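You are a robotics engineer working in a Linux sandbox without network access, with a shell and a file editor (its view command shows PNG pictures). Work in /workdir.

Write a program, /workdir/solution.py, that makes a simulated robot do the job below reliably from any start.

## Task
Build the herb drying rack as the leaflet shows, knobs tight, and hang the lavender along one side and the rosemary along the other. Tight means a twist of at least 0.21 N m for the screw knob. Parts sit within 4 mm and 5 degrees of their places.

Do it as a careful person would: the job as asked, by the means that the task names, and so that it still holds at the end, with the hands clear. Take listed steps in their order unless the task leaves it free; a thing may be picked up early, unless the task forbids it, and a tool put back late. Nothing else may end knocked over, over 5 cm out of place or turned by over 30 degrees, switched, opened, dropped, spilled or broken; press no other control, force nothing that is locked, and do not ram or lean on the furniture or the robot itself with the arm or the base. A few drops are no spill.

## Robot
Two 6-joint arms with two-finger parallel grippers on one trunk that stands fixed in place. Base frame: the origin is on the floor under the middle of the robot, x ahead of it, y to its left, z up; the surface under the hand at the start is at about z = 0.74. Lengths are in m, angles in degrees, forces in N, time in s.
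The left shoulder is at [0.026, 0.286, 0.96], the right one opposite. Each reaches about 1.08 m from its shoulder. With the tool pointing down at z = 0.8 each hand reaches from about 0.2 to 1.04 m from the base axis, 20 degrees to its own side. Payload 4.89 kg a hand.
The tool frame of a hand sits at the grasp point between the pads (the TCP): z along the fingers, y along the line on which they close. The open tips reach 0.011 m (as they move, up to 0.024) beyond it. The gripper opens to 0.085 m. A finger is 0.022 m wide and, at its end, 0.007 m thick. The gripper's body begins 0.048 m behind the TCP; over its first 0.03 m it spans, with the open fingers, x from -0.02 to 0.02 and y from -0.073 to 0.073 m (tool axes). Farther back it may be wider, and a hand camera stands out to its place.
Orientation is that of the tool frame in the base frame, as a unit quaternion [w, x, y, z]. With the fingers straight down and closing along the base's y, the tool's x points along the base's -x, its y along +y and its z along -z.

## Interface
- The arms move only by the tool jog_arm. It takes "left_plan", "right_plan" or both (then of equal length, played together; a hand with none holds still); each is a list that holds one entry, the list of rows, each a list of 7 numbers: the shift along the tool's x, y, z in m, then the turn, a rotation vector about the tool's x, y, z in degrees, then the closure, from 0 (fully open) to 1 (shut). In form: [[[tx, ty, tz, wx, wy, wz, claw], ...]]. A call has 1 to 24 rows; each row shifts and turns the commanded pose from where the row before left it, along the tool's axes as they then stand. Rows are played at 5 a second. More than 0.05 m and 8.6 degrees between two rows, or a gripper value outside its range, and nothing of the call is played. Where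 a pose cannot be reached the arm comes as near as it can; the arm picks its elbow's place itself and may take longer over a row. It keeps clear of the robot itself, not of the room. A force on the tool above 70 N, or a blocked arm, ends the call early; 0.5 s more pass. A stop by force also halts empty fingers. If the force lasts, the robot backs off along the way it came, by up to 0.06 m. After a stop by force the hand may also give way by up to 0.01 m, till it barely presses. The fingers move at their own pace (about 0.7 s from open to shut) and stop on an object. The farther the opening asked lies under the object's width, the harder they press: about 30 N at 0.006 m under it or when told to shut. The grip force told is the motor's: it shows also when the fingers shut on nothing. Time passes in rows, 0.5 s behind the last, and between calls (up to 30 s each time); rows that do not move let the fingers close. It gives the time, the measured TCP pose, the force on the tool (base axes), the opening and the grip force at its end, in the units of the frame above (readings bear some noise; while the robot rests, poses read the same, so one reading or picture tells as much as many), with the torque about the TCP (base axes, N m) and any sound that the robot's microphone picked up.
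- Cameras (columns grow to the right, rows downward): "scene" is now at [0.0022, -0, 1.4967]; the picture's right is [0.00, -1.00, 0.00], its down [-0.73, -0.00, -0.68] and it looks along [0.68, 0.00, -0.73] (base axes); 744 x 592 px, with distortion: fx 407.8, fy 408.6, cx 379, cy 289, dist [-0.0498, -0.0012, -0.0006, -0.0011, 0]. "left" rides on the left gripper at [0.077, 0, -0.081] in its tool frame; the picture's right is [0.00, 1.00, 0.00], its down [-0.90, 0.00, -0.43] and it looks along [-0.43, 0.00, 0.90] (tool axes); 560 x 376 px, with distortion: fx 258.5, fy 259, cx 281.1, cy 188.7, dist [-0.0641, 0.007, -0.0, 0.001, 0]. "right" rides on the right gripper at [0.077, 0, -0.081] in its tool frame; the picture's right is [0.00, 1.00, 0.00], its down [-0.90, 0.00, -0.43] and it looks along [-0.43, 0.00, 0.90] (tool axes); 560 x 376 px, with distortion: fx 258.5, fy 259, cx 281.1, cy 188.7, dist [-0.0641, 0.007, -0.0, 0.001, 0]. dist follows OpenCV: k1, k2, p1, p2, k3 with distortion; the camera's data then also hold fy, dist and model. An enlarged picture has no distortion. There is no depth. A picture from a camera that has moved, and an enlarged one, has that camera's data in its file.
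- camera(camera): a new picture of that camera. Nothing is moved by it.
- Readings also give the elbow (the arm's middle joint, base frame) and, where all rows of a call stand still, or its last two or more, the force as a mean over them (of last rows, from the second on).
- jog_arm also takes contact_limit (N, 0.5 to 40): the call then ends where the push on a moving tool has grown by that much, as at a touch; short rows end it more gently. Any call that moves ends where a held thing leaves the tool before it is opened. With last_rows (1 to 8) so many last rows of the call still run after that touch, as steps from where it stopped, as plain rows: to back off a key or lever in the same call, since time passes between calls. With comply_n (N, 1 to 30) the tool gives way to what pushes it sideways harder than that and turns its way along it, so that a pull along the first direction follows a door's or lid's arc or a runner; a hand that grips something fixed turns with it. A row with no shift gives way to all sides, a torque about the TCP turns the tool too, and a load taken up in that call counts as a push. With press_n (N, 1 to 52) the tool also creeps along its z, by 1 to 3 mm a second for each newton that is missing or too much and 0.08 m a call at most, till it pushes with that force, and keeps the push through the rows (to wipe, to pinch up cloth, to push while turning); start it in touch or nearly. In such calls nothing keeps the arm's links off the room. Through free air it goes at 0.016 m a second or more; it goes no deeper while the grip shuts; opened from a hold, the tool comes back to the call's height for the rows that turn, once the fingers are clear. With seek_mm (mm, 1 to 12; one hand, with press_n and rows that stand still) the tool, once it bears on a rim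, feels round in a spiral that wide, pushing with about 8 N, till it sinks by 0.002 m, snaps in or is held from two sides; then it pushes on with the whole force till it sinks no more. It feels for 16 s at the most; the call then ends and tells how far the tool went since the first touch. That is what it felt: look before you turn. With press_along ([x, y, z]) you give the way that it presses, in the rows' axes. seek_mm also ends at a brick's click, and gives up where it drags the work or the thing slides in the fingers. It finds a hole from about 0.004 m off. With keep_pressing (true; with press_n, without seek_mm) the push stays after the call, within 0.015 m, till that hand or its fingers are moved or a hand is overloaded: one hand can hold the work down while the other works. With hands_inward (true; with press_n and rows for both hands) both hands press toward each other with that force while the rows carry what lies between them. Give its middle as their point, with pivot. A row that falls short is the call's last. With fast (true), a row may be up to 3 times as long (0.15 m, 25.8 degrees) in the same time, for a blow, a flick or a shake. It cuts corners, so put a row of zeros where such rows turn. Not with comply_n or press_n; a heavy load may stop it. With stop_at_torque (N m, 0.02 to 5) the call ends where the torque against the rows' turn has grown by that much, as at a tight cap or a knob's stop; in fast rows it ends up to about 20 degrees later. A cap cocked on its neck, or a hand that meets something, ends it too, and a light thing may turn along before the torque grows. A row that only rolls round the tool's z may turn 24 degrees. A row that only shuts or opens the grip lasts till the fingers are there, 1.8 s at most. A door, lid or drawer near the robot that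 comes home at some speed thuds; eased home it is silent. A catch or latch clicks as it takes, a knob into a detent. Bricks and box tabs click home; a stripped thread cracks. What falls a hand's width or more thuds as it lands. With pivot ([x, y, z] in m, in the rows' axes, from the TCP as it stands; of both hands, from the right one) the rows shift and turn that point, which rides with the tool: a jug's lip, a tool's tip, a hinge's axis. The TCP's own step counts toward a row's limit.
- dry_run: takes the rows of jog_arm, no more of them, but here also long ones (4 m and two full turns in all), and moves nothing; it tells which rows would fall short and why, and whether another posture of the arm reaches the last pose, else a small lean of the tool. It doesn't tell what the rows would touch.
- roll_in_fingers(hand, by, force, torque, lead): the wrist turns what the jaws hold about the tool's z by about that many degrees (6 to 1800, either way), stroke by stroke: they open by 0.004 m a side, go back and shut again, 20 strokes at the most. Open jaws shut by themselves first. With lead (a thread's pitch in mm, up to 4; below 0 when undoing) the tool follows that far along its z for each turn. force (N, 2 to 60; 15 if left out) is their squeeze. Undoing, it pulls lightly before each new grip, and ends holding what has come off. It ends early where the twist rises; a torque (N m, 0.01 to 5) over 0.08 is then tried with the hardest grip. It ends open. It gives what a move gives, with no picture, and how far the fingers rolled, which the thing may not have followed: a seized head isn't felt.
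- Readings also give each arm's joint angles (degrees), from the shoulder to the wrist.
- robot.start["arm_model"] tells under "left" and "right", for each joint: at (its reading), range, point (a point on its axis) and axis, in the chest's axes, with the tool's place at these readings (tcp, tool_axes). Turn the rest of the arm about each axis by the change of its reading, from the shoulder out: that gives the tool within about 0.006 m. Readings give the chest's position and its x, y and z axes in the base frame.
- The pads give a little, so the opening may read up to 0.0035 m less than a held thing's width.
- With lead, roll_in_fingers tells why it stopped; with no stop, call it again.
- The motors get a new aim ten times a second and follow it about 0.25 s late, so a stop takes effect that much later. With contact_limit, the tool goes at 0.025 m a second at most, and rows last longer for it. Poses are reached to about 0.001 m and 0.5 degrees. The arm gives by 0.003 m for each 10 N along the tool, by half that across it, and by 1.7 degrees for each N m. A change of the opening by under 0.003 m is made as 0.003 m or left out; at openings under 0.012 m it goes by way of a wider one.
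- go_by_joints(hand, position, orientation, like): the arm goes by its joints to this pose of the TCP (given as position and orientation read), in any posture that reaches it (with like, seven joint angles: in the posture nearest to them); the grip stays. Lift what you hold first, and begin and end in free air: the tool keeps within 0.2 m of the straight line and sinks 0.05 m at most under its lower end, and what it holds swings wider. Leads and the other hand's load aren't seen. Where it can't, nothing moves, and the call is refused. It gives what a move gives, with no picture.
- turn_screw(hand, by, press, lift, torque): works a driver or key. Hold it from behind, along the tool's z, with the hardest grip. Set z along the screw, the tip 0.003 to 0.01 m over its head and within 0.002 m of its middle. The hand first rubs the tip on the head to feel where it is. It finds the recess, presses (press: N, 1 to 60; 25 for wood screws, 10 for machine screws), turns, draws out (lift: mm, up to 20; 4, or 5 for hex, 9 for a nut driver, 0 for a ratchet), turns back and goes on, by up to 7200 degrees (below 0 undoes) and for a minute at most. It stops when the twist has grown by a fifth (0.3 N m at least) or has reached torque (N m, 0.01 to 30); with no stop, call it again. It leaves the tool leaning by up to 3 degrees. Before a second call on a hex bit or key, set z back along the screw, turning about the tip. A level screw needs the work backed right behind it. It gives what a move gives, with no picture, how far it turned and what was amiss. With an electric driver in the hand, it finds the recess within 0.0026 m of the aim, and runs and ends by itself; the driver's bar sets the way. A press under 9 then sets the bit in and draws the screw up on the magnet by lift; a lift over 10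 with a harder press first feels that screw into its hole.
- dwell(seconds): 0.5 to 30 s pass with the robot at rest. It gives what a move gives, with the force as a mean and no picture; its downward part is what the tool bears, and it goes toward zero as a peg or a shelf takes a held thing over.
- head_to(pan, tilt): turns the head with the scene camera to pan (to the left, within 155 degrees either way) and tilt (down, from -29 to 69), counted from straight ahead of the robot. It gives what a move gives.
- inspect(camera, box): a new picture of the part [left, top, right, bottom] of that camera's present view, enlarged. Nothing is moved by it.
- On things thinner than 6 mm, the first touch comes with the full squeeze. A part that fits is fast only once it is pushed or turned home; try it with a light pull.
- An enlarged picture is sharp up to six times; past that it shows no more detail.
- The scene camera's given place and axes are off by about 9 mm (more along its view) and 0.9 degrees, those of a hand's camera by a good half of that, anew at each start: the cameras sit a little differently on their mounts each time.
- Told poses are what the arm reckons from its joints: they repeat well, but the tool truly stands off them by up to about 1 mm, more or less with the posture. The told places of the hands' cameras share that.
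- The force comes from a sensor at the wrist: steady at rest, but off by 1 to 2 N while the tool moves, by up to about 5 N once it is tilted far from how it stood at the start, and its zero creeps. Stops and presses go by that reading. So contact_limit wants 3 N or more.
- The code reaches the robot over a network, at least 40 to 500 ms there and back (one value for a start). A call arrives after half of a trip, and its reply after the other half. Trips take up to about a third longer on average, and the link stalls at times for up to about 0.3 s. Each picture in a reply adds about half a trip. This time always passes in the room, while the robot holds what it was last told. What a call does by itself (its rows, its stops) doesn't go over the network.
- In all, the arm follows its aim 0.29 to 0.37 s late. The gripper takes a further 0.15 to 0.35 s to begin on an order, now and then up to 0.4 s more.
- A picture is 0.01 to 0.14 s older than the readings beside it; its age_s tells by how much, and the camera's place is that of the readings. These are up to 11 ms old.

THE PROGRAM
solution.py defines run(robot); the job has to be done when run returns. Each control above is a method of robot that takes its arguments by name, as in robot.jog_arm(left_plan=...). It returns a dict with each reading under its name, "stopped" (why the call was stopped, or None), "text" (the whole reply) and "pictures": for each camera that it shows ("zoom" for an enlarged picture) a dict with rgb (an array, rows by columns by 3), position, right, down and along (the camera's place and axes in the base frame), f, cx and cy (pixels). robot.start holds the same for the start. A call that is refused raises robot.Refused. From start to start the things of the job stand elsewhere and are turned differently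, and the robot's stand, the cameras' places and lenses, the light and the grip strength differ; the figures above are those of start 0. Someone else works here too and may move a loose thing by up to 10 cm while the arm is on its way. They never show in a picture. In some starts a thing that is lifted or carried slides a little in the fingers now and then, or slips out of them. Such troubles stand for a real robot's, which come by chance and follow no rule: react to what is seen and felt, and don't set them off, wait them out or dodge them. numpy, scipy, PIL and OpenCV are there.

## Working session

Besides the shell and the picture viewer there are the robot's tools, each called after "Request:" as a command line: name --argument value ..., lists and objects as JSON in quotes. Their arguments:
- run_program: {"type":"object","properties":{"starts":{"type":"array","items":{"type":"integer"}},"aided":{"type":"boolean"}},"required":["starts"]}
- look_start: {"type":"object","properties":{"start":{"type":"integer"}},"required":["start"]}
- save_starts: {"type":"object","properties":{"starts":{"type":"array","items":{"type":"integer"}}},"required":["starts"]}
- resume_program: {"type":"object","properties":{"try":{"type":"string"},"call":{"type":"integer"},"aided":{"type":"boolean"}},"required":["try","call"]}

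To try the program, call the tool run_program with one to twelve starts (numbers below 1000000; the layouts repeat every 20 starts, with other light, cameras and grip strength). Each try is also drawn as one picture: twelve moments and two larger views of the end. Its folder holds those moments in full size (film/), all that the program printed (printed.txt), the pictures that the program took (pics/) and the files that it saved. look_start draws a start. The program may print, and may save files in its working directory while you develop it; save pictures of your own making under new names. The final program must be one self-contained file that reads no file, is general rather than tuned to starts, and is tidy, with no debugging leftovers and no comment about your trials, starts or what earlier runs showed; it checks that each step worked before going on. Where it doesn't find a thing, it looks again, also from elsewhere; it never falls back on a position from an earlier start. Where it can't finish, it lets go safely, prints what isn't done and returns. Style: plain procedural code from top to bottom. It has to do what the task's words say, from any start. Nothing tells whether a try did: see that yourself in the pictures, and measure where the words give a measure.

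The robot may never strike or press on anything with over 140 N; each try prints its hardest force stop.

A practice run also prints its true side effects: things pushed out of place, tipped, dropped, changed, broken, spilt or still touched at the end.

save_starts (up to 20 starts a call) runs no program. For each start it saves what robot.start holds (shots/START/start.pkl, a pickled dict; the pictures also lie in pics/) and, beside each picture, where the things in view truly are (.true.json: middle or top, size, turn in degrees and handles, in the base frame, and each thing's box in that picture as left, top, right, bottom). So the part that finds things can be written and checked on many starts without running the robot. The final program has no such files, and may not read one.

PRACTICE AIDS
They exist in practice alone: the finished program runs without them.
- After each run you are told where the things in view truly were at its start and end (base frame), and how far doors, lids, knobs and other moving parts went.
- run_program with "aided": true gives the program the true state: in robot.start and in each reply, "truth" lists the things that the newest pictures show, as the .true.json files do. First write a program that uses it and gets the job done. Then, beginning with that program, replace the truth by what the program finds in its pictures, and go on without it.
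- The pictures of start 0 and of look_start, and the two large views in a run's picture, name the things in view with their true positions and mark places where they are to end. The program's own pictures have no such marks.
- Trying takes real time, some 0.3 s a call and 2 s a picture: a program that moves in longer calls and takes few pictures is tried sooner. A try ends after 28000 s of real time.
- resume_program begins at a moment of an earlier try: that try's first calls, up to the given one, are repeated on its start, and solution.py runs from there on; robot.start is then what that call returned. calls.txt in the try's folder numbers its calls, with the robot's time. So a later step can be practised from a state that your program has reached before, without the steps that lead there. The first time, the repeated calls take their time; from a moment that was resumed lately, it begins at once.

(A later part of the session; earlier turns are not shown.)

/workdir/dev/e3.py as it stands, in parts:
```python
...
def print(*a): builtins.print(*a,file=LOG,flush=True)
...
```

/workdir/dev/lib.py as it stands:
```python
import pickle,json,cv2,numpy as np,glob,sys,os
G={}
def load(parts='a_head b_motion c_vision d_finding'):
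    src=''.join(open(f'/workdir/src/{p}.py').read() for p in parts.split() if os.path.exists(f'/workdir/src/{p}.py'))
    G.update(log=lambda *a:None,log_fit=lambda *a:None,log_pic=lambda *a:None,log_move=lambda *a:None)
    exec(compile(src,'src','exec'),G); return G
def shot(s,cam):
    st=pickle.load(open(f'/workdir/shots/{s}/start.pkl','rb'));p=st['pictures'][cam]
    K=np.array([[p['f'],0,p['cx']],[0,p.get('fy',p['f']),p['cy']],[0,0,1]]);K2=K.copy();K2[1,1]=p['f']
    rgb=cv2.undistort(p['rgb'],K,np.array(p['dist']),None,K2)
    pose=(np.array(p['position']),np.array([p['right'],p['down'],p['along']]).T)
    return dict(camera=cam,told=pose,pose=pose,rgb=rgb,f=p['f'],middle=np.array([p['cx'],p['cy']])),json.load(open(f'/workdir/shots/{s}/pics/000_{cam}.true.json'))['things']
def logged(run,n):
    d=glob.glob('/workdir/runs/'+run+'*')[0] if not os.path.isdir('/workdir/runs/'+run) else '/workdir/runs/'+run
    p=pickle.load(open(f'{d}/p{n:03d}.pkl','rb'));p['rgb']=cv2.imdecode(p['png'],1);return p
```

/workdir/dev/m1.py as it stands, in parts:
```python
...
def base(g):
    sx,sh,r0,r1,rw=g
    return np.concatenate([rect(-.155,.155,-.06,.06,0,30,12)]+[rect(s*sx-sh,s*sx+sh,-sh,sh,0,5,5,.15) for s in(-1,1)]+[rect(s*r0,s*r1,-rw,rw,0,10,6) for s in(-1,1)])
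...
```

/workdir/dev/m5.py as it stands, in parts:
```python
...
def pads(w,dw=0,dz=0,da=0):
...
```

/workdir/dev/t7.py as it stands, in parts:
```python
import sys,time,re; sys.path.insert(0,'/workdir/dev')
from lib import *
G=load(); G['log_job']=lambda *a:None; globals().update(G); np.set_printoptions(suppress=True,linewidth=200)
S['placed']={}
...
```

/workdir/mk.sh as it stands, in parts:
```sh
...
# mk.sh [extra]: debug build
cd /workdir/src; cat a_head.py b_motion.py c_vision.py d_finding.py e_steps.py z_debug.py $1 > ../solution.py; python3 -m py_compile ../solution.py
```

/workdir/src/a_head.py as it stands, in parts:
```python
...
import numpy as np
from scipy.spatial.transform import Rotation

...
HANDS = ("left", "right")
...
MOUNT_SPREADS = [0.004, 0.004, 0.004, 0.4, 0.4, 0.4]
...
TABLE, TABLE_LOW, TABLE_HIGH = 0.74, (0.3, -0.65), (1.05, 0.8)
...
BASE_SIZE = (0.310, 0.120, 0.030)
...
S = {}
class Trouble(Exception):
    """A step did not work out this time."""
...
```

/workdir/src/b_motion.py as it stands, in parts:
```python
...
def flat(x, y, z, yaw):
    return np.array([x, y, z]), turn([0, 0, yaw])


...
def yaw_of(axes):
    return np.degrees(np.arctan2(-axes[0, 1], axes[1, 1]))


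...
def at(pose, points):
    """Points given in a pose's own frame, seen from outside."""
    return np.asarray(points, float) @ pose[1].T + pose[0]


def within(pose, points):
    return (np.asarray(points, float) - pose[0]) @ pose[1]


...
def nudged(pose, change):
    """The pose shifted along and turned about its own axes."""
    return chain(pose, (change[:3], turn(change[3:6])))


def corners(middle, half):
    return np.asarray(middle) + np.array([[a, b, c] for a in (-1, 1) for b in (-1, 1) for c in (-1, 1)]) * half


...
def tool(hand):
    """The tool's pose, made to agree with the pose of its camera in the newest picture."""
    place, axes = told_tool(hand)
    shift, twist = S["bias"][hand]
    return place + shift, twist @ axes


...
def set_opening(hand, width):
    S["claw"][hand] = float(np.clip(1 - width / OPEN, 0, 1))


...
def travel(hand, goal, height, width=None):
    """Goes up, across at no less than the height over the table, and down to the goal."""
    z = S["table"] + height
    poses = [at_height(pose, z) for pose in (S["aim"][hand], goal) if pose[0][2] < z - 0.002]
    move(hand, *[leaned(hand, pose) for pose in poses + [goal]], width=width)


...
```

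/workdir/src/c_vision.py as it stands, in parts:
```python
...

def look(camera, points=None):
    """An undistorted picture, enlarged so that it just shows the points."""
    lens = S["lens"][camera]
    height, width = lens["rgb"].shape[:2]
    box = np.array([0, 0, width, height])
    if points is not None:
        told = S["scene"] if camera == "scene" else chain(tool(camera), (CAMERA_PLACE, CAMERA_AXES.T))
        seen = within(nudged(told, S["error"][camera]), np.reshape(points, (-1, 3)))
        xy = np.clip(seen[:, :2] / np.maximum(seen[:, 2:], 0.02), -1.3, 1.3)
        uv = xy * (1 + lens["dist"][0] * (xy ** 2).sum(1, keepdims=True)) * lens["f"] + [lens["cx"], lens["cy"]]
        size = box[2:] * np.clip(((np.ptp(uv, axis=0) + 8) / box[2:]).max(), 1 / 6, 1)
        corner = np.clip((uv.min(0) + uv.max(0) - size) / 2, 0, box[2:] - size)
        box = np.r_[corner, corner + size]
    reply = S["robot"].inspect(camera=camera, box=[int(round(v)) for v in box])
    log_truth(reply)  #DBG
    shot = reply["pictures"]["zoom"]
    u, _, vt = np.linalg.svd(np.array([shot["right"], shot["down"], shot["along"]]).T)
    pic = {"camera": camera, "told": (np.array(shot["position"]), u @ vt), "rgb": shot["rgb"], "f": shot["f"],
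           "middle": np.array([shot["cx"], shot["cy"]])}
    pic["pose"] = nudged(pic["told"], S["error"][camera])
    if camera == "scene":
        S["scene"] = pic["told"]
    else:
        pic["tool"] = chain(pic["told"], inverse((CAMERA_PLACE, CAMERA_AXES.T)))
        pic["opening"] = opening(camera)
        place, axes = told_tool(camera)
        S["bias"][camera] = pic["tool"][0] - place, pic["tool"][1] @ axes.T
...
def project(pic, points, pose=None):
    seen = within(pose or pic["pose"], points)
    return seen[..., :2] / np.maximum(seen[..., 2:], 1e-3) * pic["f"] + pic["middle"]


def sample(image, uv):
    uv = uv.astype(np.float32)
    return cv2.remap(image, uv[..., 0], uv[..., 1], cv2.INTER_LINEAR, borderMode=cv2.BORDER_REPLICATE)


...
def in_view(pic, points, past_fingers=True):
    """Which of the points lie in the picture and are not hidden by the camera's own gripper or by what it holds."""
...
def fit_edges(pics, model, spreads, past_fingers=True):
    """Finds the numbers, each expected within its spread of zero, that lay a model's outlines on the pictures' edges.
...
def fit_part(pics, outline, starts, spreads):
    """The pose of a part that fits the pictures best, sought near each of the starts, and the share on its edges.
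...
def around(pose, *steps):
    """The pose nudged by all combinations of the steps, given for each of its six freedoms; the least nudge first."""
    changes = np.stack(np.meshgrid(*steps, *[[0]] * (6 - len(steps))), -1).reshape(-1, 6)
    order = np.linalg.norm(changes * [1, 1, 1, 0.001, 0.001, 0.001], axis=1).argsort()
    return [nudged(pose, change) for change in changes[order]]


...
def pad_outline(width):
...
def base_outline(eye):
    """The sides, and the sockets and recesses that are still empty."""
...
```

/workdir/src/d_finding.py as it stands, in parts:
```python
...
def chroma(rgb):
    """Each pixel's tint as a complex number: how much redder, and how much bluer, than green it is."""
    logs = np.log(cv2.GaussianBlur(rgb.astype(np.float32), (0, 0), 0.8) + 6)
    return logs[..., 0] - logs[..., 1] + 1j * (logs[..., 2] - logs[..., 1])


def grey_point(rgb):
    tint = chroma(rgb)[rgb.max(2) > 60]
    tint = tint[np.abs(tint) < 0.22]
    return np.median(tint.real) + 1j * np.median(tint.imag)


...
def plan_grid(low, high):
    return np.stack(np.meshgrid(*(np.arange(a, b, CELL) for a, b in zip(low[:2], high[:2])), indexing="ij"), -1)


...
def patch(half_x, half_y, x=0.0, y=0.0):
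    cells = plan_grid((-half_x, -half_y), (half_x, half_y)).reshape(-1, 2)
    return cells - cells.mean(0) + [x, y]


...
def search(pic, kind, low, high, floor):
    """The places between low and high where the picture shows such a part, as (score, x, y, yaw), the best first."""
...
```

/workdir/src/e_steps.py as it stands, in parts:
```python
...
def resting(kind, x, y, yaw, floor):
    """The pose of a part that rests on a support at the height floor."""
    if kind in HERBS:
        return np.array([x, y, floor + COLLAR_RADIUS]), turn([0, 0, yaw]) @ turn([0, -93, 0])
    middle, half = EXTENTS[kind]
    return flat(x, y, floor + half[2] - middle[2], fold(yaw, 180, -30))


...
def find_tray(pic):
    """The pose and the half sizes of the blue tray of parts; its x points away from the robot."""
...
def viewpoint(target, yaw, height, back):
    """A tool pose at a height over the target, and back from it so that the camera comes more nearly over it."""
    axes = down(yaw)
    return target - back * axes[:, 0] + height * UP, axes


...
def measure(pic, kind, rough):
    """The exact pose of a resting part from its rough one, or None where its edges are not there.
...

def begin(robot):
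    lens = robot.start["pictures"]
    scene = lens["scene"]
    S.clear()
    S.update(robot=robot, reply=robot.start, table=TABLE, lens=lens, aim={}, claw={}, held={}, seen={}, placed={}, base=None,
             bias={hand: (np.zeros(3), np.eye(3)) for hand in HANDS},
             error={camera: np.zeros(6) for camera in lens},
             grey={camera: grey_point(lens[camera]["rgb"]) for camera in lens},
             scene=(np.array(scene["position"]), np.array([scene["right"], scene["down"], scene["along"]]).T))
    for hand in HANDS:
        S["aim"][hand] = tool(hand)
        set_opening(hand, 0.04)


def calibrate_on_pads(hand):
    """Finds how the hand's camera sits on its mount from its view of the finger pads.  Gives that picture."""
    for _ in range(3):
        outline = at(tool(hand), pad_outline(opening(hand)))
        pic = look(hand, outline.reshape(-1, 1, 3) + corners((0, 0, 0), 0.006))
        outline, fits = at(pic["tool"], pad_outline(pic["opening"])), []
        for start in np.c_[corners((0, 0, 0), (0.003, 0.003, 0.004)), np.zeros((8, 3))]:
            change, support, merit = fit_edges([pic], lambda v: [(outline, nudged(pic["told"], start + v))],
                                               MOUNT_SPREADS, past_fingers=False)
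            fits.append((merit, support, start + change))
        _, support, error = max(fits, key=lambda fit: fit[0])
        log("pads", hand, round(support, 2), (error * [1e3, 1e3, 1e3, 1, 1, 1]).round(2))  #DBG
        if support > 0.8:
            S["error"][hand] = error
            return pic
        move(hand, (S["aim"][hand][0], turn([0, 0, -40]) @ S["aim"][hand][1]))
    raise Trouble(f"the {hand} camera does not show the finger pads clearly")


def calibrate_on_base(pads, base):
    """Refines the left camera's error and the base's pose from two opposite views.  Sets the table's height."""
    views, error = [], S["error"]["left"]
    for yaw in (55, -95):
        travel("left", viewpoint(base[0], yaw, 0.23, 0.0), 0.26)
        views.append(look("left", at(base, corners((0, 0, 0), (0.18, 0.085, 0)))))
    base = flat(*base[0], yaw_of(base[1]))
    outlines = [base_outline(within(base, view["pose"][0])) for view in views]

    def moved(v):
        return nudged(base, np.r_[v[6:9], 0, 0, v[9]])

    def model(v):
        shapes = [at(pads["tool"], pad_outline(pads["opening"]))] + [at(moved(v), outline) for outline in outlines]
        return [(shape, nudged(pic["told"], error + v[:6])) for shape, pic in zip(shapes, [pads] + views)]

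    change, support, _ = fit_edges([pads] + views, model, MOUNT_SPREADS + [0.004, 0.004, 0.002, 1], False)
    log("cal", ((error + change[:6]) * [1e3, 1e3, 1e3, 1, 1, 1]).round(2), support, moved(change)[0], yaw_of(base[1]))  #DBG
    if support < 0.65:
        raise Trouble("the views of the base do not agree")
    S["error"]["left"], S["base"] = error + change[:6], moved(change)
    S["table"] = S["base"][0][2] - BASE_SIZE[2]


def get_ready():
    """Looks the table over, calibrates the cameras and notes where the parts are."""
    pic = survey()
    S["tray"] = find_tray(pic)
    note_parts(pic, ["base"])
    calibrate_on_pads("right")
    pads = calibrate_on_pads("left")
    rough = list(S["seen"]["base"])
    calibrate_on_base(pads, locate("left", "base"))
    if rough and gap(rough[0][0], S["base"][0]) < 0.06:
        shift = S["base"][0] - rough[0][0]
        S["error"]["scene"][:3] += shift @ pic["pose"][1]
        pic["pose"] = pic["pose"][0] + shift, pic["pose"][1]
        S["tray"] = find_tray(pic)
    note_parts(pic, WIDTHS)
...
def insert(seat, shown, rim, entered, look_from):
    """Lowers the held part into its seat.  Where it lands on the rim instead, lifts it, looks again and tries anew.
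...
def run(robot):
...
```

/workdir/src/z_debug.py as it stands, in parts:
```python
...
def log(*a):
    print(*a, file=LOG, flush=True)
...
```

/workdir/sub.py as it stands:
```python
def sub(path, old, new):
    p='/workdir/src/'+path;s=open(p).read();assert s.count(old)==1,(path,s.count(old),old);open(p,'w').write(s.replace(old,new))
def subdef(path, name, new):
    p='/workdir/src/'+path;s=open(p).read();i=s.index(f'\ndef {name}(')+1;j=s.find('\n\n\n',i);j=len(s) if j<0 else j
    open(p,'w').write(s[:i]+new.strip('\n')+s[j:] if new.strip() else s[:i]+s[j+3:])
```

```bash
cd /workdir && cat > /tmp/e5.py <<'E'
import sys; sys.path.insert(0,'/workdir')
from sub import sub, subdef
sub('a_head.py','from scipy.spatial','from scipy.optimize import least_squares\nfrom scipy.spatial')
subdef('e_steps.py','calibrate_on_base','''def calibrate_on_base(pads, base):
    """Refines the left camera's error and the base's pose from two opposite views.  Sets the table's height."""
    views = []
    for yaw in (55, -95):
        travel("left", viewpoint(base[0], yaw, 0.23, 0.0), 0.26)
        views.append(look("left", at(base, corners((0, 0, 0), (0.18, 0.085, 0)))))
    S["error"]["left"], S["base"] = agree_on(pads, views, flat(*base[0], yaw_of(base[1])))
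    S["table"] = S["base"][0][2] - BASE_SIZE[2]


def agree_on(pads, views, base):
    """The camera's error and the base's pose with which the picture of the pads and the views of the base agree."""
    pics, spreads = [pads] + views, np.array(MOUNT_SPREADS + [0.004, 0.004, 0.004, 1])
    outlines = [pad_outline(pads["opening"])] + [base_outline(within(base, view["pose"][0])) for view in views]
    alone = [pads["tool"]] + [fit_part([view], base_outline, around(base, (0, -0.004, 0.004), [0]),
                                       [0.003, 0.003, 0.002, 0.3, 0.3, 1])[0] for view in views]
    targets = [project(pic, at(pose, outline), nudged(pic["told"], S["error"]["left"]))
               for pic, pose, outline in zip(pics, alone, outlines)]

    def moved(v):
        return nudged(base, np.r_[v[6:9], 0, 0, v[9]])

    def model(v):
        return [(at(pads["tool"] if pic is pads else moved(v), outline), nudged(pic["told"], v[:6]))
                for pic, outline in zip(pics, outlines)]

    def misses(shares):
        shapes = model(shares * spreads)
        return np.concatenate([0.5 * (project(pic, *shape) - target)[in_view(pic, shape[0][:, 0], False)].ravel()
                               for pic, shape, target in zip(pics, model(shares * spreads), targets)] + [shares])

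    first = least_squares(misses, np.zeros(10)).x * spreads
    change, support, _ = fit_edges(pics, lambda v: model(first + v), spreads / 4, past_fingers=False)
    log("cal", ((first + change)[:6] * [1e3, 1e3, 1e3, 1, 1, 1]).round(2), round(support, 2), (1e3 * moved(first + change)[0]).round(1))  #DBG
    if support < 0.7:
        raise Trouble("the views of the base do not agree")
    return (first + change)[:6], moved(first + change)
''')
sub('e_steps.py','''        shapes = model(shares * spreads)
        return np.concatenate([0.5 * (project(pic, *shape) - target)[in_view(pic, shape[0][:, 0], False)].ravel()
''','''        return np.concatenate([0.5 * (project(pic, *shape) - target).ravel()
''')
E
python3 /tmp/e5.py; python3 - <<'E'
s=open('/workdir/dev/t7.py').read()
s=s.replace("G=load()","G=load('a_head b_motion c_vision d_finding e_steps')")
i=s.index("    outlines = [base_outline")
s=s[:i]+'''    S['error']={'left':error}; G['log']=lambda *a:print('   ',*a,end=' ')
    for v in views: v['pose']=nudged(v['told'],error)
    print(run,*out,end=''); agree_on(pads,views,base); print([t['centre'] for t in json.load(open(f'/workdir/shots/{int(run.split("start")[1])%20}/pics/000_scene.true.json'))['things'] if 'base' in t['name']])
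'''
open('/workdir/dev/t7.py','w').write(s)
E
python3 dev/t7.py
```

```text
010_start21 r 1.0 4 l 1.0 6    cal [ 2.18  3.65  0.74 -0.57 -0.15  0.18] 0.96 [618.5  86.6 768.5] [[0.618, 0.085, 0.755]]
010_start3 r 0.99 4 l 0.99 4    cal [ 0.78 -1.94  9.15 -0.04 -0.22  0.02] 0.98 [627.4 194.1 768.7] [[0.628, 0.193, 0.755]]
010_start38 r 1.0 7 l 1.0 8    cal [-0.27 -0.51 -0.4  -0.51 -0.12 -0.21] 0.97 [837.1 138.5 769.5] [[0.837, 0.138, 0.755]]
011_start41 r 1.0 6 l 1.0 3    cal [-5.06  3.16  7.5   0.25  0.22  0.32] 0.98 [619.   86.  769.1] [[0.618, 0.085, 0.755]]
011_start42 r 1.0 4 l 1.0 4    cal [-4.33 -0.89 -6.62  0.39  0.15  0.49] 0.97 [587.2  47.2 768.7] [[0.588, 0.047, 0.755]]
011_start43 r 1.0 3 l 0.99 4    cal [-0.4   2.2   7.75 -0.33 -0.11  0.31] 0.97 [628.3 193.1 768.8] [[0.628, 0.193, 0.755]]
011_start44 r 0.99 2 l 1.0 7    cal [-4.81  1.03 -0.78 -0.23  0.47  0.14] 0.97 [665.4 -87.9 768.8] [[0.665, -0.088, 0.755]]
011_start45 r 1.0 4 l 1.0 8    cal [-0.91 -1.43  3.05 -0.37 -0.18  0.52] 0.98 [773.6  61.4 768.2] [[0.774, 0.061, 0.755]]
011_start46 r 0.99 7 l 1.0 5    cal [-3.6   0.36 -2.38 -0.13  0.23 -0.17] 0.95 [812.2  29.8 768.2] [[0.813, 0.031, 0.755]]
011_start47 r 0.93 1 l 1.0 2    cal [ 0.9   5.46 -5.78 -0.63 -0.17 -0.42] 0.93 [673.   80.7 768.5] [[0.673, 0.081, 0.755]]
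011_start48 r 1.0 5 l 1.0 6    cal [-0.49  1.45 -1.72  0.35  0.27  0.2 ] 0.99 [668.7 -61.3 770. ] [[0.669, -0.06, 0.755]]
```

```bash
cd /workdir && python3 - <<'E'
import sys; sys.path.insert(0,'/workdir')
from sub import sub
sub('e_steps.py','''                                               MOUNT_SPREADS, past_fingers=False)''','''                                               [0.0025, 0.0025, 0.003, 0.01, 0.01, 0.3], past_fingers=False)''')
s=open('/workdir/dev/t7.py').read().replace('MOUNT_SPREADS, past','[0.0025, 0.0025, 0.003, 0.01, 0.01, 0.3], past');open('/workdir/dev/t7.py','w').write(s)
E
python3 dev/t7.py | cut -c1-110; cat > dev/t8.py <<'E'
import sys,time,re; sys.path.insert(0,'/workdir/dev')
from lib import *
G=load('a_head b_motion c_vision d_finding e_steps'); G['log_job']=lambda *a:None; globals().update(G); np.set_printoptions(suppress=True,linewidth=200)
S['placed']={}
for run in ('011_start46','011_start44','011_start48','010_start38'):
    L=open(f'/workdir/runs/{run}/log.txt').read().split('STATE ready')[0]
    for n,x,y,yaw,old in re.findall(r'pic (\d+) left f=231\nspot base \[\[\S+ (\S+), (\S+), (\S+?)\].*\n.*(sup=.*) d=',L):
        p=logged(run,int(n)); r=measure(p,'base',resting('base',float(x),float(y),float(yaw),p['table'])); print(run,n,(1e3*r[0]).round(1),round(yaw_of(r[1]),2),'old',old)
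E
python3 dev/t8.py; grep -h "shift" runs/011_start46/log.txt
```

```text
010_start21 r 1.0 2 l 1.0 4    cal [ 2.1   3.65  0.77 -0.57 -0.13  0.13] 0.96 [618.5  86.6 768.5] [[0.618, 0.0
010_start3 r 0.99 4 l 0.99 4    cal [ 0.72 -1.95  9.12 -0.04 -0.2  -0.01] 0.98 [627.4 194.1 768.8] [[0.628, 0.
010_start38 r 0.98 4 l 1.0 8    cal [-0.28 -0.5  -0.39 -0.5  -0.12 -0.21] 0.97 [837.1 138.5 769.5] [[0.837, 0.
011_start41 r 1.0 3 l 0.91 1    cal [-5.12  3.15  7.54  0.25  0.24  0.28] 0.98 [619.   85.9 769. ] [[0.618, 0.
011_start42 r 1.0 2 l 0.94 2    cal [-4.35 -0.89 -6.56  0.39  0.16  0.47] 0.97 [587.2  47.2 768.7] [[0.588, 0.
011_start43 r 1.0 1 l 1.0 2    cal [-0.52  2.19  7.74 -0.34 -0.07  0.23] 0.96 [628.3 193.1 768.8] [[0.628, 0.1
011_start44 r 1.0 1 l 1.0 4    cal [-4.76  1.02 -0.81 -0.23  0.45  0.17] 0.97 [665.4 -87.9 768.9] [[0.665, -0.
011_start45 r 1.0 2 l 1.0 5    cal [-1.05 -1.44  3.07 -0.37 -0.14  0.43] 0.98 [773.6  61.4 768.2] [[0.774, 0.0
011_start46 r 0.88 3 l 1.0 3    cal [-3.58  0.35 -2.41 -0.13  0.22 -0.17] 0.94 [812.2  29.8 768.3] [[0.813, 0.
011_start47 r 0.46 2 l 1.0 2    cal [ 0.91  5.46 -5.78 -0.63 -0.17 -0.41] 0.93 [673.   80.7 768.5] [[0.673, 0.
011_start48 r 0.92 2 l 0.93 8    cal [-0.37  1.41 -1.69  0.34  0.24  0.27] 0.99 [668.7 -61.3 770. ] [[0.669, -
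011_start46 6 [811.5  31.1 768.4] -82.39 old sup=0.95 at=[811.5  31.1 768.5] yaw=-82.40
011_start46 9 [712.7  69.  768.9] -82.32 old sup=0.99 at=[712.7  69.  769. ] yaw=-82.32
011_start44 4 [663.7 -88.8 768.5] 9.05 old sup=1.00 at=[663.7 -88.8 768.5] yaw=9.06
011_start44 7 [665.4 -40.  769.2] 8.93 old sup=0.97 at=[665.4 -40.  769.3] yaw=8.94
011_start48 4 [668.  -61.4 769.7] -28.23 old sup=0.98 at=[668.1 -61.4 769.8] yaw=-28.22
011_start48 7 [667.3 -13.3 769.9] -28.41 old sup=0.99 at=[667.4 -13.3 769.9] yaw=-28.41
011_start48 8 [667.  -13.1 769.6] -28.35 old sup=0.97 at=[667.1 -13.1 769.7] yaw=-28.34
011_start48 9 [667.  -13.1 769.6] -28.35 old sup=0.99 at=[667.1 -13.1 769.8] yaw=-28.35
010_start38 4 [836.4 140.1 769.4] -77.25 old sup=0.95 at=[836.4 140.1 769.5] yaw=-77.26
010_start38 7 [747.5 139.  770.1] -77.21 old sup=1.00 at=[747.4 139.  770.1] yaw=-77.21
shift [-0.1   0.04  0.  ] 0.9349712264646949 [-0.26261389  1.          0.21937283] [-0.26337354  1.          0.11937283]
```

```bash
cd /workdir && python3 - <<'E'
import sys; sys.path.insert(0,'/workdir')
from sub import sub
sub('e_steps.py','''        for start in np.c_[corners((0, 0, 0), (0.003, 0.003, 0.004)), np.zeros((8, 3))]:
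''','''        for start in np.c_[np.mgrid[-1:2, -1:2, -1:2].reshape(3, -1).T * [0.005, 0.005, 0.007], np.zeros((27, 3))]:
''')
sub('e_steps.py','[0.0025, 0.0025, 0.003, 0.01, 0.01, 0.3]','[0.002, 0.002, 0.003, 0.4, 0.4, 0.4]')
s=open('/workdir/dev/t7.py').read().replace('[0.0025, 0.0025, 0.003, 0.01, 0.01, 0.3]','[0.002, 0.002, 0.003, 0.4, 0.4, 0.4]').replace('np.c_[corners((0, 0, 0), (0.003, 0.003, 0.004)), np.zeros((8, 3))]','np.c_[np.mgrid[-1:2, -1:2, -1:2].reshape(3, -1).T * [0.005, 0.005, 0.007], np.zeros((27, 3))]');open('/workdir/dev/t7.py','w').write(s)
E
python3 dev/t7.py | cut -c1-90; head -30 runs/011_start46/log.txt | grep spot | cut -c1-200; sed -n 44,125p runs/011_start46/log.txt | grep "FIT\|set_down\|==\|TOUCH\|force on" | cut -c1-130;  python3 dev/ov.py /workdir/runs/011_start46 2 1r 9 20 21
```

```text
010_start21 r 1.0 2 l 1.0 6    cal [ 2.17  3.65  0.74 -0.57 -0.15  0.17] 0.96 [618.5  86.6
010_start3 r 0.99 3 l 0.99 3    cal [ 0.77 -1.94  9.16 -0.04 -0.22  0.01] 0.98 [627.4 194.
010_start38 r 1.0 4 l 1.0 2    cal [-0.26 -0.51 -0.4  -0.51 -0.13 -0.2 ] 0.97 [837.1 138.5
011_start41 r 1.0 3 l 1.0 1    cal [-5.06  3.16  7.51  0.25  0.22  0.32] 0.98 [619.   86. 
011_start42 r 1.0 3 l 1.0 3    cal [-4.34 -0.89 -6.63  0.39  0.15  0.48] 0.97 [587.2  47.2
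011_start43 r 1.0 4 l 0.99 2    cal [-0.38  2.2   7.76 -0.33 -0.11  0.32] 0.96 [628.3 193.
011_start44 r 0.99 1 l 1.0 3    cal [-4.82  1.03 -0.79 -0.23  0.47  0.13] 0.97 [665.4 -87.
011_start45 r 1.0 6 l 1.0 4    cal [-0.89 -1.43  3.05 -0.37 -0.19  0.53] 0.98 [773.6  61.4
011_start46 r 0.99 7 l 1.0 6    cal [-3.62  0.37 -2.38 -0.13  0.23 -0.18] 0.95 [812.2  29.
011_start47 r 1.0 2 l 1.0 3    cal [ 0.89  5.46 -5.79 -0.64 -0.17 -0.43] 0.94 [673.   80.7
011_start48 r 1.0 8 l 1.0 5    cal [-0.48  1.45 -1.72  0.35  0.27  0.2 ] 0.99 [668.7 -61.3
spot base []
spot base []
spot base [[0.267, 0.808, 0.027, 96.0]]
spot base [[0.352, 0.813, 0.025, 96.0], [0.13, 0.845, -0.07, 4.0]]
spot dish [[0.795, 0.613, 0.315, 90.0], [0.65, 0.703, 0.315, 90.0], [0.247, 0.558, -0.383, 90.0], [0.228, 0.858, -0.388, 84.0], [0.22, 0.83, -0.053, 156.0], [0.212, 0.563, -0.238, 90.0]]
spot post [[0.177, 0.84, 0.352, 0.0]]
spot rail [[0.172, 0.728, 0.427, 0.0], [0.103, 0.995, -0.1, 88.0]]
spot knob [[0.544, 0.958, 0.085, 0.0], [0.412, 0.813, 0.167, 0.0], [0.371, 0.468, -0.25, 0.0], [0.358, 0.843, 0.28, 0.0], [0.358, 0.783, -0.028, 0.0], [0.35, 0.828, -0.123, 0.0]]
spot lavender []
== dish 1 0 73.7
FIT [10] dish_outline sup=1.00 at=[604.2 319.6 760.3] yaw=-89.65 d=[-2.1 -0.8 -0. ] [-0.   0.   0.3]
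FIT [10, 11] dish_outline sup=1.00 at=[604.7 319.6 760.4] yaw=-89.65 d=[-0.   0.4  0.1] [0.  0.1 0. ]
FIT [12] dish_outline sup=0.92 at=[720.4  14.2 816.5] yaw=-82.36 d=[ 0.5 -0.  -0.3] [-0.   1.2  0.1]
  t=93 l p=[720.9  14.1 789.2] z=[-0.1 -0.2] yaw=-82.4 F=[-0.2, 0.1, 1.6] w=58.1 g=36 {'contact_limit': 3.0} ['stopped in row 3 (l
set_down [ 0.1  0.1 -0.3]
== dish -1 0 95.7
FIT [14] dish_outline sup=1.00 at=[694.3 320.4 760.3] yaw=-89.66 d=[-0.4 -0.7  0. ] [0.  0.1 0.3]
FIT [14, 15] dish_outline sup=1.00 at=[694.5 320.3 760.8] yaw=-89.69 d=[0.1 0.1 0.6] [ 0.  0. -0.]
FIT [16] dish_outline sup=0.91 at=[705.2 122.7 816.5] yaw=-81.90 d=[ 0.5  0.  -0.5] [-0.   1.3  0.2]
  t=113 l p=[705.9 122.1 789.9] z=[0.1 0.1] yaw=-81.9 F=[-0.5, -0.8, 1.6] w=58.1 g=36 {'contact_limit': 3.0} ['stopped in row 3 (l
set_down [-0.   0.  -0.5]
== post 1 0 116.4
FIT [18] post_outline sup=0.94 at=[841.6 361.2 928.4] yaw=0.18 d=[ 1.6 -1.3  0.1] [-0.2  0.1  0.2]
FIT [18, 19] post_outline sup=0.90 at=[841.7 361.4 928.5] yaw=-0.15 d=[0.1 0.2 0.2] [-0.1 -0.  -0.3]
FIT [20] held_post_outline sup=0.81 at=[729.8 -55.6 972.9] yaw=7.70 d=[0.  0.1 0.5] [ 0.3  0.  -0. ]
  t=136 l p=[726.5 -55.4 944.2] z=[ 0.3 -0.4] yaw=7.6 F=[-0.6, -0.4, 1.1] w=22.0 g=36 {'contact_limit': 3.0} ['stopped in row 3 (l
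set_down [-0.4  0.2 24.4]
FIT [21] held_post_outline sup=0.92 at=[726.4 -55.5 973.2] yaw=7.67 d=[ 0.  -0.1 -0.7] [ 0.1 -0.1  0. ]
  t=143 l p=[729.8 -56.6 944. ] z=[-0.2 -0. ] yaw=7.6 F=[0.3, -0.3, 1.3] w=22.0 g=37 {'contact_limit': 3.0} ['stopped in row 3 (le
set_down [-0.6  0.1 23.4]
FIT [22] held_post_outline sup=0.81 at=[729.7 -56.5 973.9] yaw=7.68 d=[ 0.  -0.   0.7] [-0.   0.1 -0. ]
```

View /tmp/a.png

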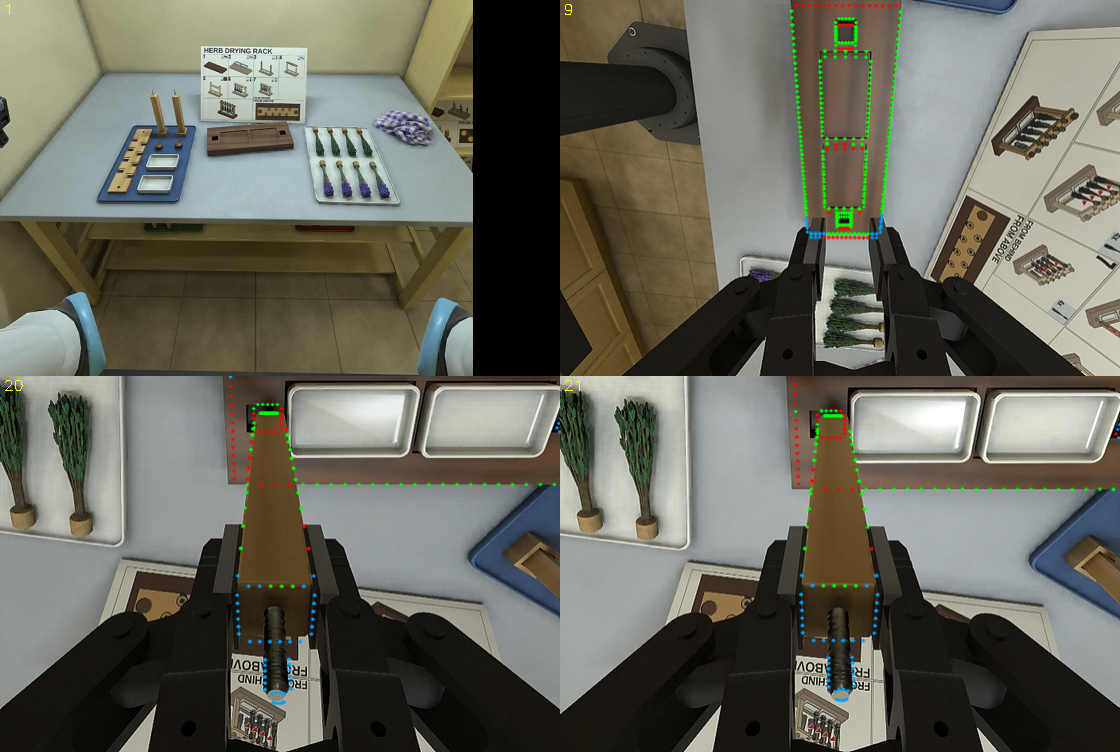

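Request:
save_starts --starts '[46,101,102,103,104,105,106,107,108,109,110,111,112,113,114,115,116,117,118,119]'

```text
shots/46: start.pkl, pics/000_scene.true.json, pics/000_right.true.json, pics/000_left.true.json
shots/101: start.pkl, pics/000_scene.true.json, pics/000_right.true.json, pics/000_left.true.json
shots/102: start.pkl, pics/000_scene.true.json, pics/000_right.true.json, pics/000_left.true.json
shots/103: start.pkl, pics/000_scene.true.json, pics/000_right.true.json, pics/000_left.true.json
shots/104: start.pkl, pics/000_scene.true.json, pics/000_right.true.json, pics/000_left.true.json
shots/105: start.pkl, pics/000_scene.true.json, pics/000_right.true.json, pics/000_left.true.json
shots/106: start.pkl, pics/000_scene.true.json, pics/000_right.true.json, pics/000_left.true.json
shots/107: start.pkl, pics/000_scene.true.json, pics/000_right.true.json, pics/000_left.true.json
shots/108: start.pkl, pics/000_scene.true.json, pics/000_right.true.json, pics/000_left.true.json
shots/109: start.pkl, pics/000_scene.true.json, pics/000_right.true.json, pics/000_left.true.json
shots/110: start.pkl, pics/000_scene.true.json, pics/000_right.true.json, pics/000_left.true.json
shots/111: start.pkl, pics/000_scene.true.json, pics/000_right.true.json, pics/000_left.true.json
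shots/112: start.pkl, pics/000_scene.true.json, pics/000_right.true.json, pics/000_left.true.json
shots/113: start.pkl, pics/000_scene.true.json, pics/000_right.true.json, pics/000_left.true.json
shots/114: start.pkl, pics/000_scene.true.json, pics/000_right.true.json, pics/000_left.true.json
shots/115: start.pkl, pics/000_scene.true.json, pics/000_right.true.json, pics/000_left.true.json
shots/116: start.pkl, pics/000_scene.true.json, pics/000_right.true.json, pics/000_left.true.json
shots/117: start.pkl, pics/000_scene.true.json, pics/000_right.true.json, pics/000_left.true.json
shots/118: start.pkl, pics/000_scene.true.json, pics/000_right.true.json, pics/000_left.true.json
shots/119: start.pkl, pics/000_scene.true.json, pics/000_right.true.json, pics/000_left.true.json
```

Request:
save_starts --starts '[120,121,122,123,124,125,126,127,128,129,130,131,132,133,134,135,136,137,138,139]'

```text
shots/120: start.pkl, pics/000_scene.true.json, pics/000_right.true.json, pics/000_left.true.json
shots/121: start.pkl, pics/000_scene.true.json, pics/000_right.true.json, pics/000_left.true.json
shots/122: start.pkl, pics/000_scene.true.json, pics/000_right.true.json, pics/000_left.true.json
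shots/123: start.pkl, pics/000_scene.true.json, pics/000_right.true.json, pics/000_left.true.json
shots/124: start.pkl, pics/000_scene.true.json, pics/000_right.true.json, pics/000_left.true.json
shots/125: start.pkl, pics/000_scene.true.json, pics/000_right.true.json, pics/000_left.true.json
shots/126: start.pkl, pics/000_scene.true.json, pics/000_right.true.json, pics/000_left.true.json
shots/127: start.pkl, pics/000_scene.true.json, pics/000_right.true.json, pics/000_left.true.json
shots/128: start.pkl, pics/000_scene.true.json, pics/000_right.true.json, pics/000_left.true.json
shots/129: start.pkl, pics/000_scene.true.json, pics/000_right.true.json, pics/000_left.true.json
shots/130: start.pkl, pics/000_scene.true.json, pics/000_right.true.json, pics/000_left.true.json
shots/131: start.pkl, pics/000_scene.true.json, pics/000_right.true.json, pics/000_left.true.json
shots/132: start.pkl, pics/000_scene.true.json, pics/000_right.true.json, pics/000_left.true.json
shots/133: start.pkl, pics/000_scene.true.json, pics/000_right.true.json, pics/000_left.true.json
shots/134: start.pkl, pics/000_scene.true.json, pics/000_right.true.json, pics/000_left.true.json
shots/135: start.pkl, pics/000_scene.true.json, pics/000_right.true.json, pics/000_left.true.json
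shots/136: start.pkl, pics/000_scene.true.json, pics/000_right.true.json, pics/000_left.true.json
shots/137: start.pkl, pics/000_scene.true.json, pics/000_right.true.json, pics/000_left.true.json
shots/138: start.pkl, pics/000_scene.true.json, pics/000_right.true.json, pics/000_left.true.json
shots/139: start.pkl, pics/000_scene.true.json, pics/000_right.true.json, pics/000_left.true.json
```

```bash
cd /workdir && cat > dev/t9.py <<'E'
import sys,time,re; sys.path.insert(0,'/workdir/dev')
from lib import *
G=load('a_head b_motion c_vision d_finding e_steps'); G['log_job']=lambda *a:None; globals().update(G); np.set_printoptions(suppress=True,linewidth=200)
S['placed']={}
starts=sorted(int(s) for s in os.listdir('/workdir/shots'))
def table_grey(p):
    g=plan_grid((.45,-.65),(1.05,.8))[::3,::3]; pts=np.dstack([g,np.full(g.shape[:2],.74)]); uv=project(p,pts)
    ok=in_view(p,pts); t=chroma(p['rgb']); t=sample(t.real.astype(np.float32),uv)+1j*sample(t.imag.astype(np.float32),uv); l=sample(p['rgb'].max(2),uv)
    t=t[ok&(l>np.median(l[ok]))]
    c=np.median(t.real)+1j*np.median(t.imag)
    for r in (.2,.12,.08): c=t[np.abs(t-c)<r].mean()
    return c,np.mean(np.abs(t-c)<.08),len(t)
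rows=[]
for s in starts:
    out=[]
    for cam in ('scene','left','right'):
        p,T=shot(s,cam); old=grey_point(p['rgb']); c,share,n=table_grey(p); out+=[c-old,share,c]
        if cam=='scene':
            t=chroma(p['rgb']); col={}
            for name,z in (('base',0.015),('rail',.006)):
                b=[x for x in T if name in x['name']]
                if b:
                    pts=at(flat(*b[0]['centre'],b[0]['yaw']),np.c_[patch(.12,.003 if name=='rail' else .05),np.full(len(patch(.12,.003 if name=='rail' else .05)),z)]); uv=project(p,pts)[None]
                    col[name]=np.median(sample(t.real.astype(np.float32),uv))+1j*np.median(sample(t.imag.astype(np.float32),uv))
                else: col[name]=np.nan
            extra=[col['base']-old,col['base']-c,col['rail']-old,col['rail']-c]
    rows.append(out+extra)
R=np.array(rows)
for k,n in ((0,'scene'),(3,'left'),(6,'right')): print(n,'table-old',np.median(R[:,k].real).round(3),np.median(R[:,k].imag).round(3),'max',np.abs(R[:,k]).max().round(2),'share min',R[:,k+1].real.min().round(2),'table abs',np.abs(R[:,k+2]).max().round(2))
for k,n in enumerate(('base-old','base-table','rail-old','rail-table')):
    v=R[:,9+k]; v=v[~np.isnan(v)]; print(n,'hue',np.percentile(np.angle(v,deg=True),[0,10,50,90,100]).round(),'abs',np.percentile(np.abs(v),[0,10,50,90,100]).round(2))
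print([ (s,np.round(r[0],2)) for s,r in zip(starts,R) if abs(r[0])>.07])
E
python3 dev/t9.py; cat dev/t1.py
```

```text
scene table-old -0.003 0.008 max 0.17 share min 0.83 table abs 0.14
left table-old 0.003 -0.005 max 0.02 share min 0.69 table abs 0.18
right table-old -0.001 0.001 max 0.01 share min 0.86 table abs 0.13
base-old hue [-38. -37. -35. -32. -20.] abs [0.21 0.27 0.3  0.33 0.35]
base-table hue [-39. -38. -36. -33. -32.] abs [0.27 0.28 0.3  0.35 0.36]
rail-old hue [-62. -61. -60. -58. 122.] abs [0.19 0.3  0.4  0.44 0.49]
rail-table hue [-62. -62. -60. -58. 122.] abs [0.23 0.33 0.41 0.45 0.47]
[(6, np.complex128(-0.04+0.07j)), (46, np.complex128(-0.08+0.15j)), (125, np.complex128(-0.04+0.08j))]
from lib import *
import time
load();globals().update(G)
for s in map(int,sys.argv[1:]):
    p,T=shot(s,'scene');S['grey']={'scene':grey_point(p['rgb'])};o=[];t0=time.time()
    for kind,nm in [('base','base'),('rail','rail'),("dish","dish"),("dish on grey","dish"),('knob','knob'),('post','post'),('lavender','lavender'),('rosemary','rosemary')]:
        f=search(p,kind,(.35,-.6),(1.0,.7),.744)
        tr=[np.array(t['centre'][:2])+([.069,0] if 'bunch' in t['name'] else 0) for t in T if nm in t['name']]
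        good=[c for c in f if tr and min(np.hypot(*(np.array(c[1:3])-t)) for t in tr)<.05];bad=[c for c in f if c not in good]
        o.append(f"{kind[:4]} {'/'.join('%.0f'%(100*c[0]) for c in good)}|{'%.0f'%(100*bad[0][0]) if bad else ''}")
    print(s,*o,f'{time.time()-t0:.1f}s')
```

```bash
cd /workdir && cat > /tmp/e6.py <<'E'
import sys; sys.path.insert(0,'/workdir')
from sub import sub, subdef
subdef('d_finding.py','grey_point','''def grey_point(shot):
    """The tint that the grey table top has in one of the first pictures."""
    pic = {"pose": pose_of(shot), "rgb": shot["rgb"], "f": shot["f"], "middle": np.array([shot["cx"], shot["cy"]])}
    grid = plan_grid((0.45, TABLE_LOW[1]), TABLE_HIGH)[::3, ::3].reshape(-1, 2)
    points = np.c_[grid, np.full(len(grid), TABLE)]
    column, row = project(pic, points[in_view(pic, points)]).astype(int).T
    light = shot["rgb"].max(2)[row, column]
    tint = chroma(shot["rgb"])[row, column][light >= np.median(light)]
    grey = np.median(tint.real) + 1j * np.median(tint.imag)
    for radius in (0.2, 0.12, 0.08):
        grey = tint[np.abs(tint - grey) < radius].mean()
    return grey
''')
F='c_vision.py'
sub(F,'''def look(camera''','''def pose_of(shot):
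    u, _, vt = np.linalg.svd(np.array([shot["right"], shot["down"], shot["along"]]).T)
    return np.array(shot["position"]), u @ vt


def look(camera''')
sub(F,'''    u, _, vt = np.linalg.svd(np.array([shot["right"], shot["down"], shot["along"]]).T)
    pic = {"camera": camera, "told": (np.array(shot["position"]), u @ vt), "rgb": shot["rgb"], "f": shot["f"],
''','''    pic = {"camera": camera, "told": pose_of(shot), "rgb": shot["rgb"], "f": shot["f"],
''')
subdef('e_steps.py','begin','''def begin(robot):
    lens = robot.start["pictures"]
    S.clear()
    S.update(robot=robot, reply=robot.start, lens=lens, scene=pose_of(lens["scene"]), table=TABLE, base=None,
             aim={}, claw={}, held={}, seen={}, placed={},
             bias={hand: (np.zeros(3), np.eye(3)) for hand in HANDS},
             error={camera: np.zeros(6) for camera in lens},
             grey={camera: grey_point(lens[camera]) for camera in lens})
    for hand in HANDS:
        S["aim"][hand] = tool(hand)
        set_opening(hand, 0.04)
''')
E
python3 /tmp/e6.py; cat > dev/t1.py <<'E'
import sys; sys.path.insert(0,'/workdir/dev')
from lib import *
import time
load('a_head b_motion c_vision d_finding e_steps');globals().update(G); np.set_printoptions(suppress=True,linewidth=200)
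S.update(placed={},table=.74)
for s in (map(int,sys.argv[1:]) if sys.argv[1:] else sorted(int(s) for s in os.listdir('/workdir/shots'))):
    p,T=shot(s,'scene');S['grey']={'scene':grey_point(pickle.load(open(f'/workdir/shots/{s}/start.pkl','rb'))['pictures']['scene'])};o=[];t0=time.time()
    try: tr=find_tray(p); o.append(f'{(tr[1][:2]*2e3).round()}')
    except Exception as e: o.append('NOTRAY')
    for kind,nm in [('base','base'),("dish","dish"),('knob','knob'),('lavender','lavender'),('rosemary','rosemary')]:
        f=search(p,kind,(.35,-.6),(1.0,.7),.744)
        tr=[np.array(t['centre'][:2])+([.069,0] if 'bunch' in t['name'] else 0) for t in T if nm in t['name']]
        good=[c for c in f if tr and min(np.hypot(*(np.array(c[1:3])-t)) for t in tr)<.05];bad=[c for c in f if c not in good]
        o.append(f"{kind[:1]}{len(good)}/{len(tr)} {'%.0f'%(100*good[min(len(tr),len(good))-1][0]) if good else ''}|{'%.0f'%(100*bad[0][0]) if bad else ''}")
    print(s,*o)
E
python3 dev/t1.py $(ls shots | sort -n | sed -n '21,60p') > /tmp/t1.txt; cat /tmp/t1.txt
```

```text
46 [355. 257.] b1/1 26|22 d3/2 22|47 k2/2 87|53 l4/4 28| r3/4 13|21
101 [352. 258.] b1/1 51|10 d2/2 40|51 k2/2 82|48 l4/4 19| r4/4 11|
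102 [351. 257.] b1/1 64|10 d2/2 43|23 k2/2 93|49 l4/4 47| r4/4 32|
103 [352. 260.] b1/1 51|11 d2/2 25|24 k2/2 91|53 l4/4 36|11 r4/4 22|11
104 [350. 255.] b1/1 46|11 d3/2 45|21 k2/2 52|46 l4/4 36| r4/4 32|
105 [361. 263.] b1/1 27|13 d3/2 20|46 k2/2 85|51 l4/4 25| r4/4 14|
106 [345. 257.] b1/1 37|20 d2/2 22|31 k3/2 79|47 l4/4 12| r2/4 16|16
107 [357. 262.] b1/1 48|12 d2/2 24|22 k2/2 67|48 l4/4 24| r4/4 13|
108 [352. 253.] b1/1 44|11 d2/2 34|26 k2/2 89|47 l4/4 34| r4/4 22|
109 [349. 259.] b1/1 74| d2/2 57|18 k2/2 78|51 l4/4 30| r4/4 16|
110 [363. 262.] b1/1 25|13 d4/2 25|22 k1/2 82|39 l4/4 24| r3/4 17|37
111 [360. 262.] b1/1 41|11 d3/2 23|22 k2/2 91|48 l4/4 46| r4/4 23|
112 [353. 260.] b1/1 50|12 d3/2 24|30 k2/2 86|45 l4/4 33| r4/4 15|
113 [342. 255.] b1/1 59|11 d2/2 51|66 k3/2 88|50 l4/4 32| r4/4 21|11
114 [357. 263.] b1/1 42|13 d2/2 23|42 k2/2 91|45 l4/4 40|12 r4/4 26|12
115 [350. 263.] b1/1 66|13 d2/2 57|47 k2/2 72|51 l4/4 27| r4/4 15|
116 [352. 257.] b1/1 41|12 d2/2 18|22 k3/2 83|48 l4/4 24| r4/4 12|
117 [357. 255.] b1/1 52|11 d2/2 30|19 k2/2 88|45 l4/4 28| r4/4 16|
118 [342. 257.] b1/1 52|12 d3/2 45|41 k2/2 58|54 l4/4 33| r4/4 20|20
119 [351. 262.] b1/1 63|12 d2/2 43|38 k2/2 77|56 l4/4 30| r4/4 14|
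120 [347. 258.] b1/1 51|11 d2/2 31|21 k2/2 67|42 l4/4 40| r4/4 26|
121 [362. 265.] b1/1 28|11 d3/2 25|48 k2/2 88|44 l4/4 25| r4/4 11|
122 [347. 258.] b1/1 76| d2/2 55|23 k2/2 87|43 l4/4 25| r4/4 15|
123 [350. 265.] b1/1 58|11 d3/2 25|47 k2/2 91|50 l4/4 40|10 r4/4 23|10
124 [350. 260.] b1/1 43|10 d2/2 26|19 k2/2 53|51 l4/4 23| r4/4 14|
125 [347. 250.] b1/1 46|13 d2/2 42|28 k2/2 88|48 l4/4 32| r4/4 19|
126 [340. 253.] b1/1 42|20 d2/2 67|23 k3/2 87|49 l4/4 34| r4/4 25|17
127 [360. 265.] b1/1 43|12 d2/2 22|22 k2/2 74|50 l4/4 35| r4/4 16|
128 [358. 263.] b1/1 48|12 d2/2 25|37 k2/2 91|59 l4/4 48| r4/4 33|
129 [355. 257.] b1/1 27|12 d2/2 28|19 k2/2 92|48 l4/4 32| r4/4 21|
130 [344. 252.] b1/1 60|12 d2/2 28|22 k2/2 77|46 l4/4 19| r2/4 10|36
131 [340. 257.] b1/1 84| d2/2 31|23 k2/2 81|47 l4/4 25| r4/4 13|
132 [347. 255.] b1/1 62|10 d2/2 39|52 k2/2 85|45 l4/4 24| r4/4 12|
133 [342. 255.] b1/1 66|10 d2/2 35|40 k3/2 67|45 l4/4 21| r1/4 15|10
134 [341. 253.] b1/1 73| d2/2 40|43 k2/2 77|51 l4/4 27| r4/4 11|
135 [344. 256.] b1/1 60|13 d2/2 28|28 k2/2 93|48 l4/4 40| r4/4 17|
136 [344. 252.] b1/1 64|11 d2/2 49|23 k2/2 82|45 l4/4 20| r3/4 14|
137 [349. 257.] b1/1 66|10 d2/2 30|17 k2/2 78|52 l4/4 22| r4/4 11|
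138 [355. 265.] b1/1 22|12 d4/2 17|21 k2/2 54|39 l4/4 29| r4/4 16|36
139 [340. 255.] b1/1 73|12 d2/2 63|34 k2/2 81|54 l4/4 32| r4/4 21|
```

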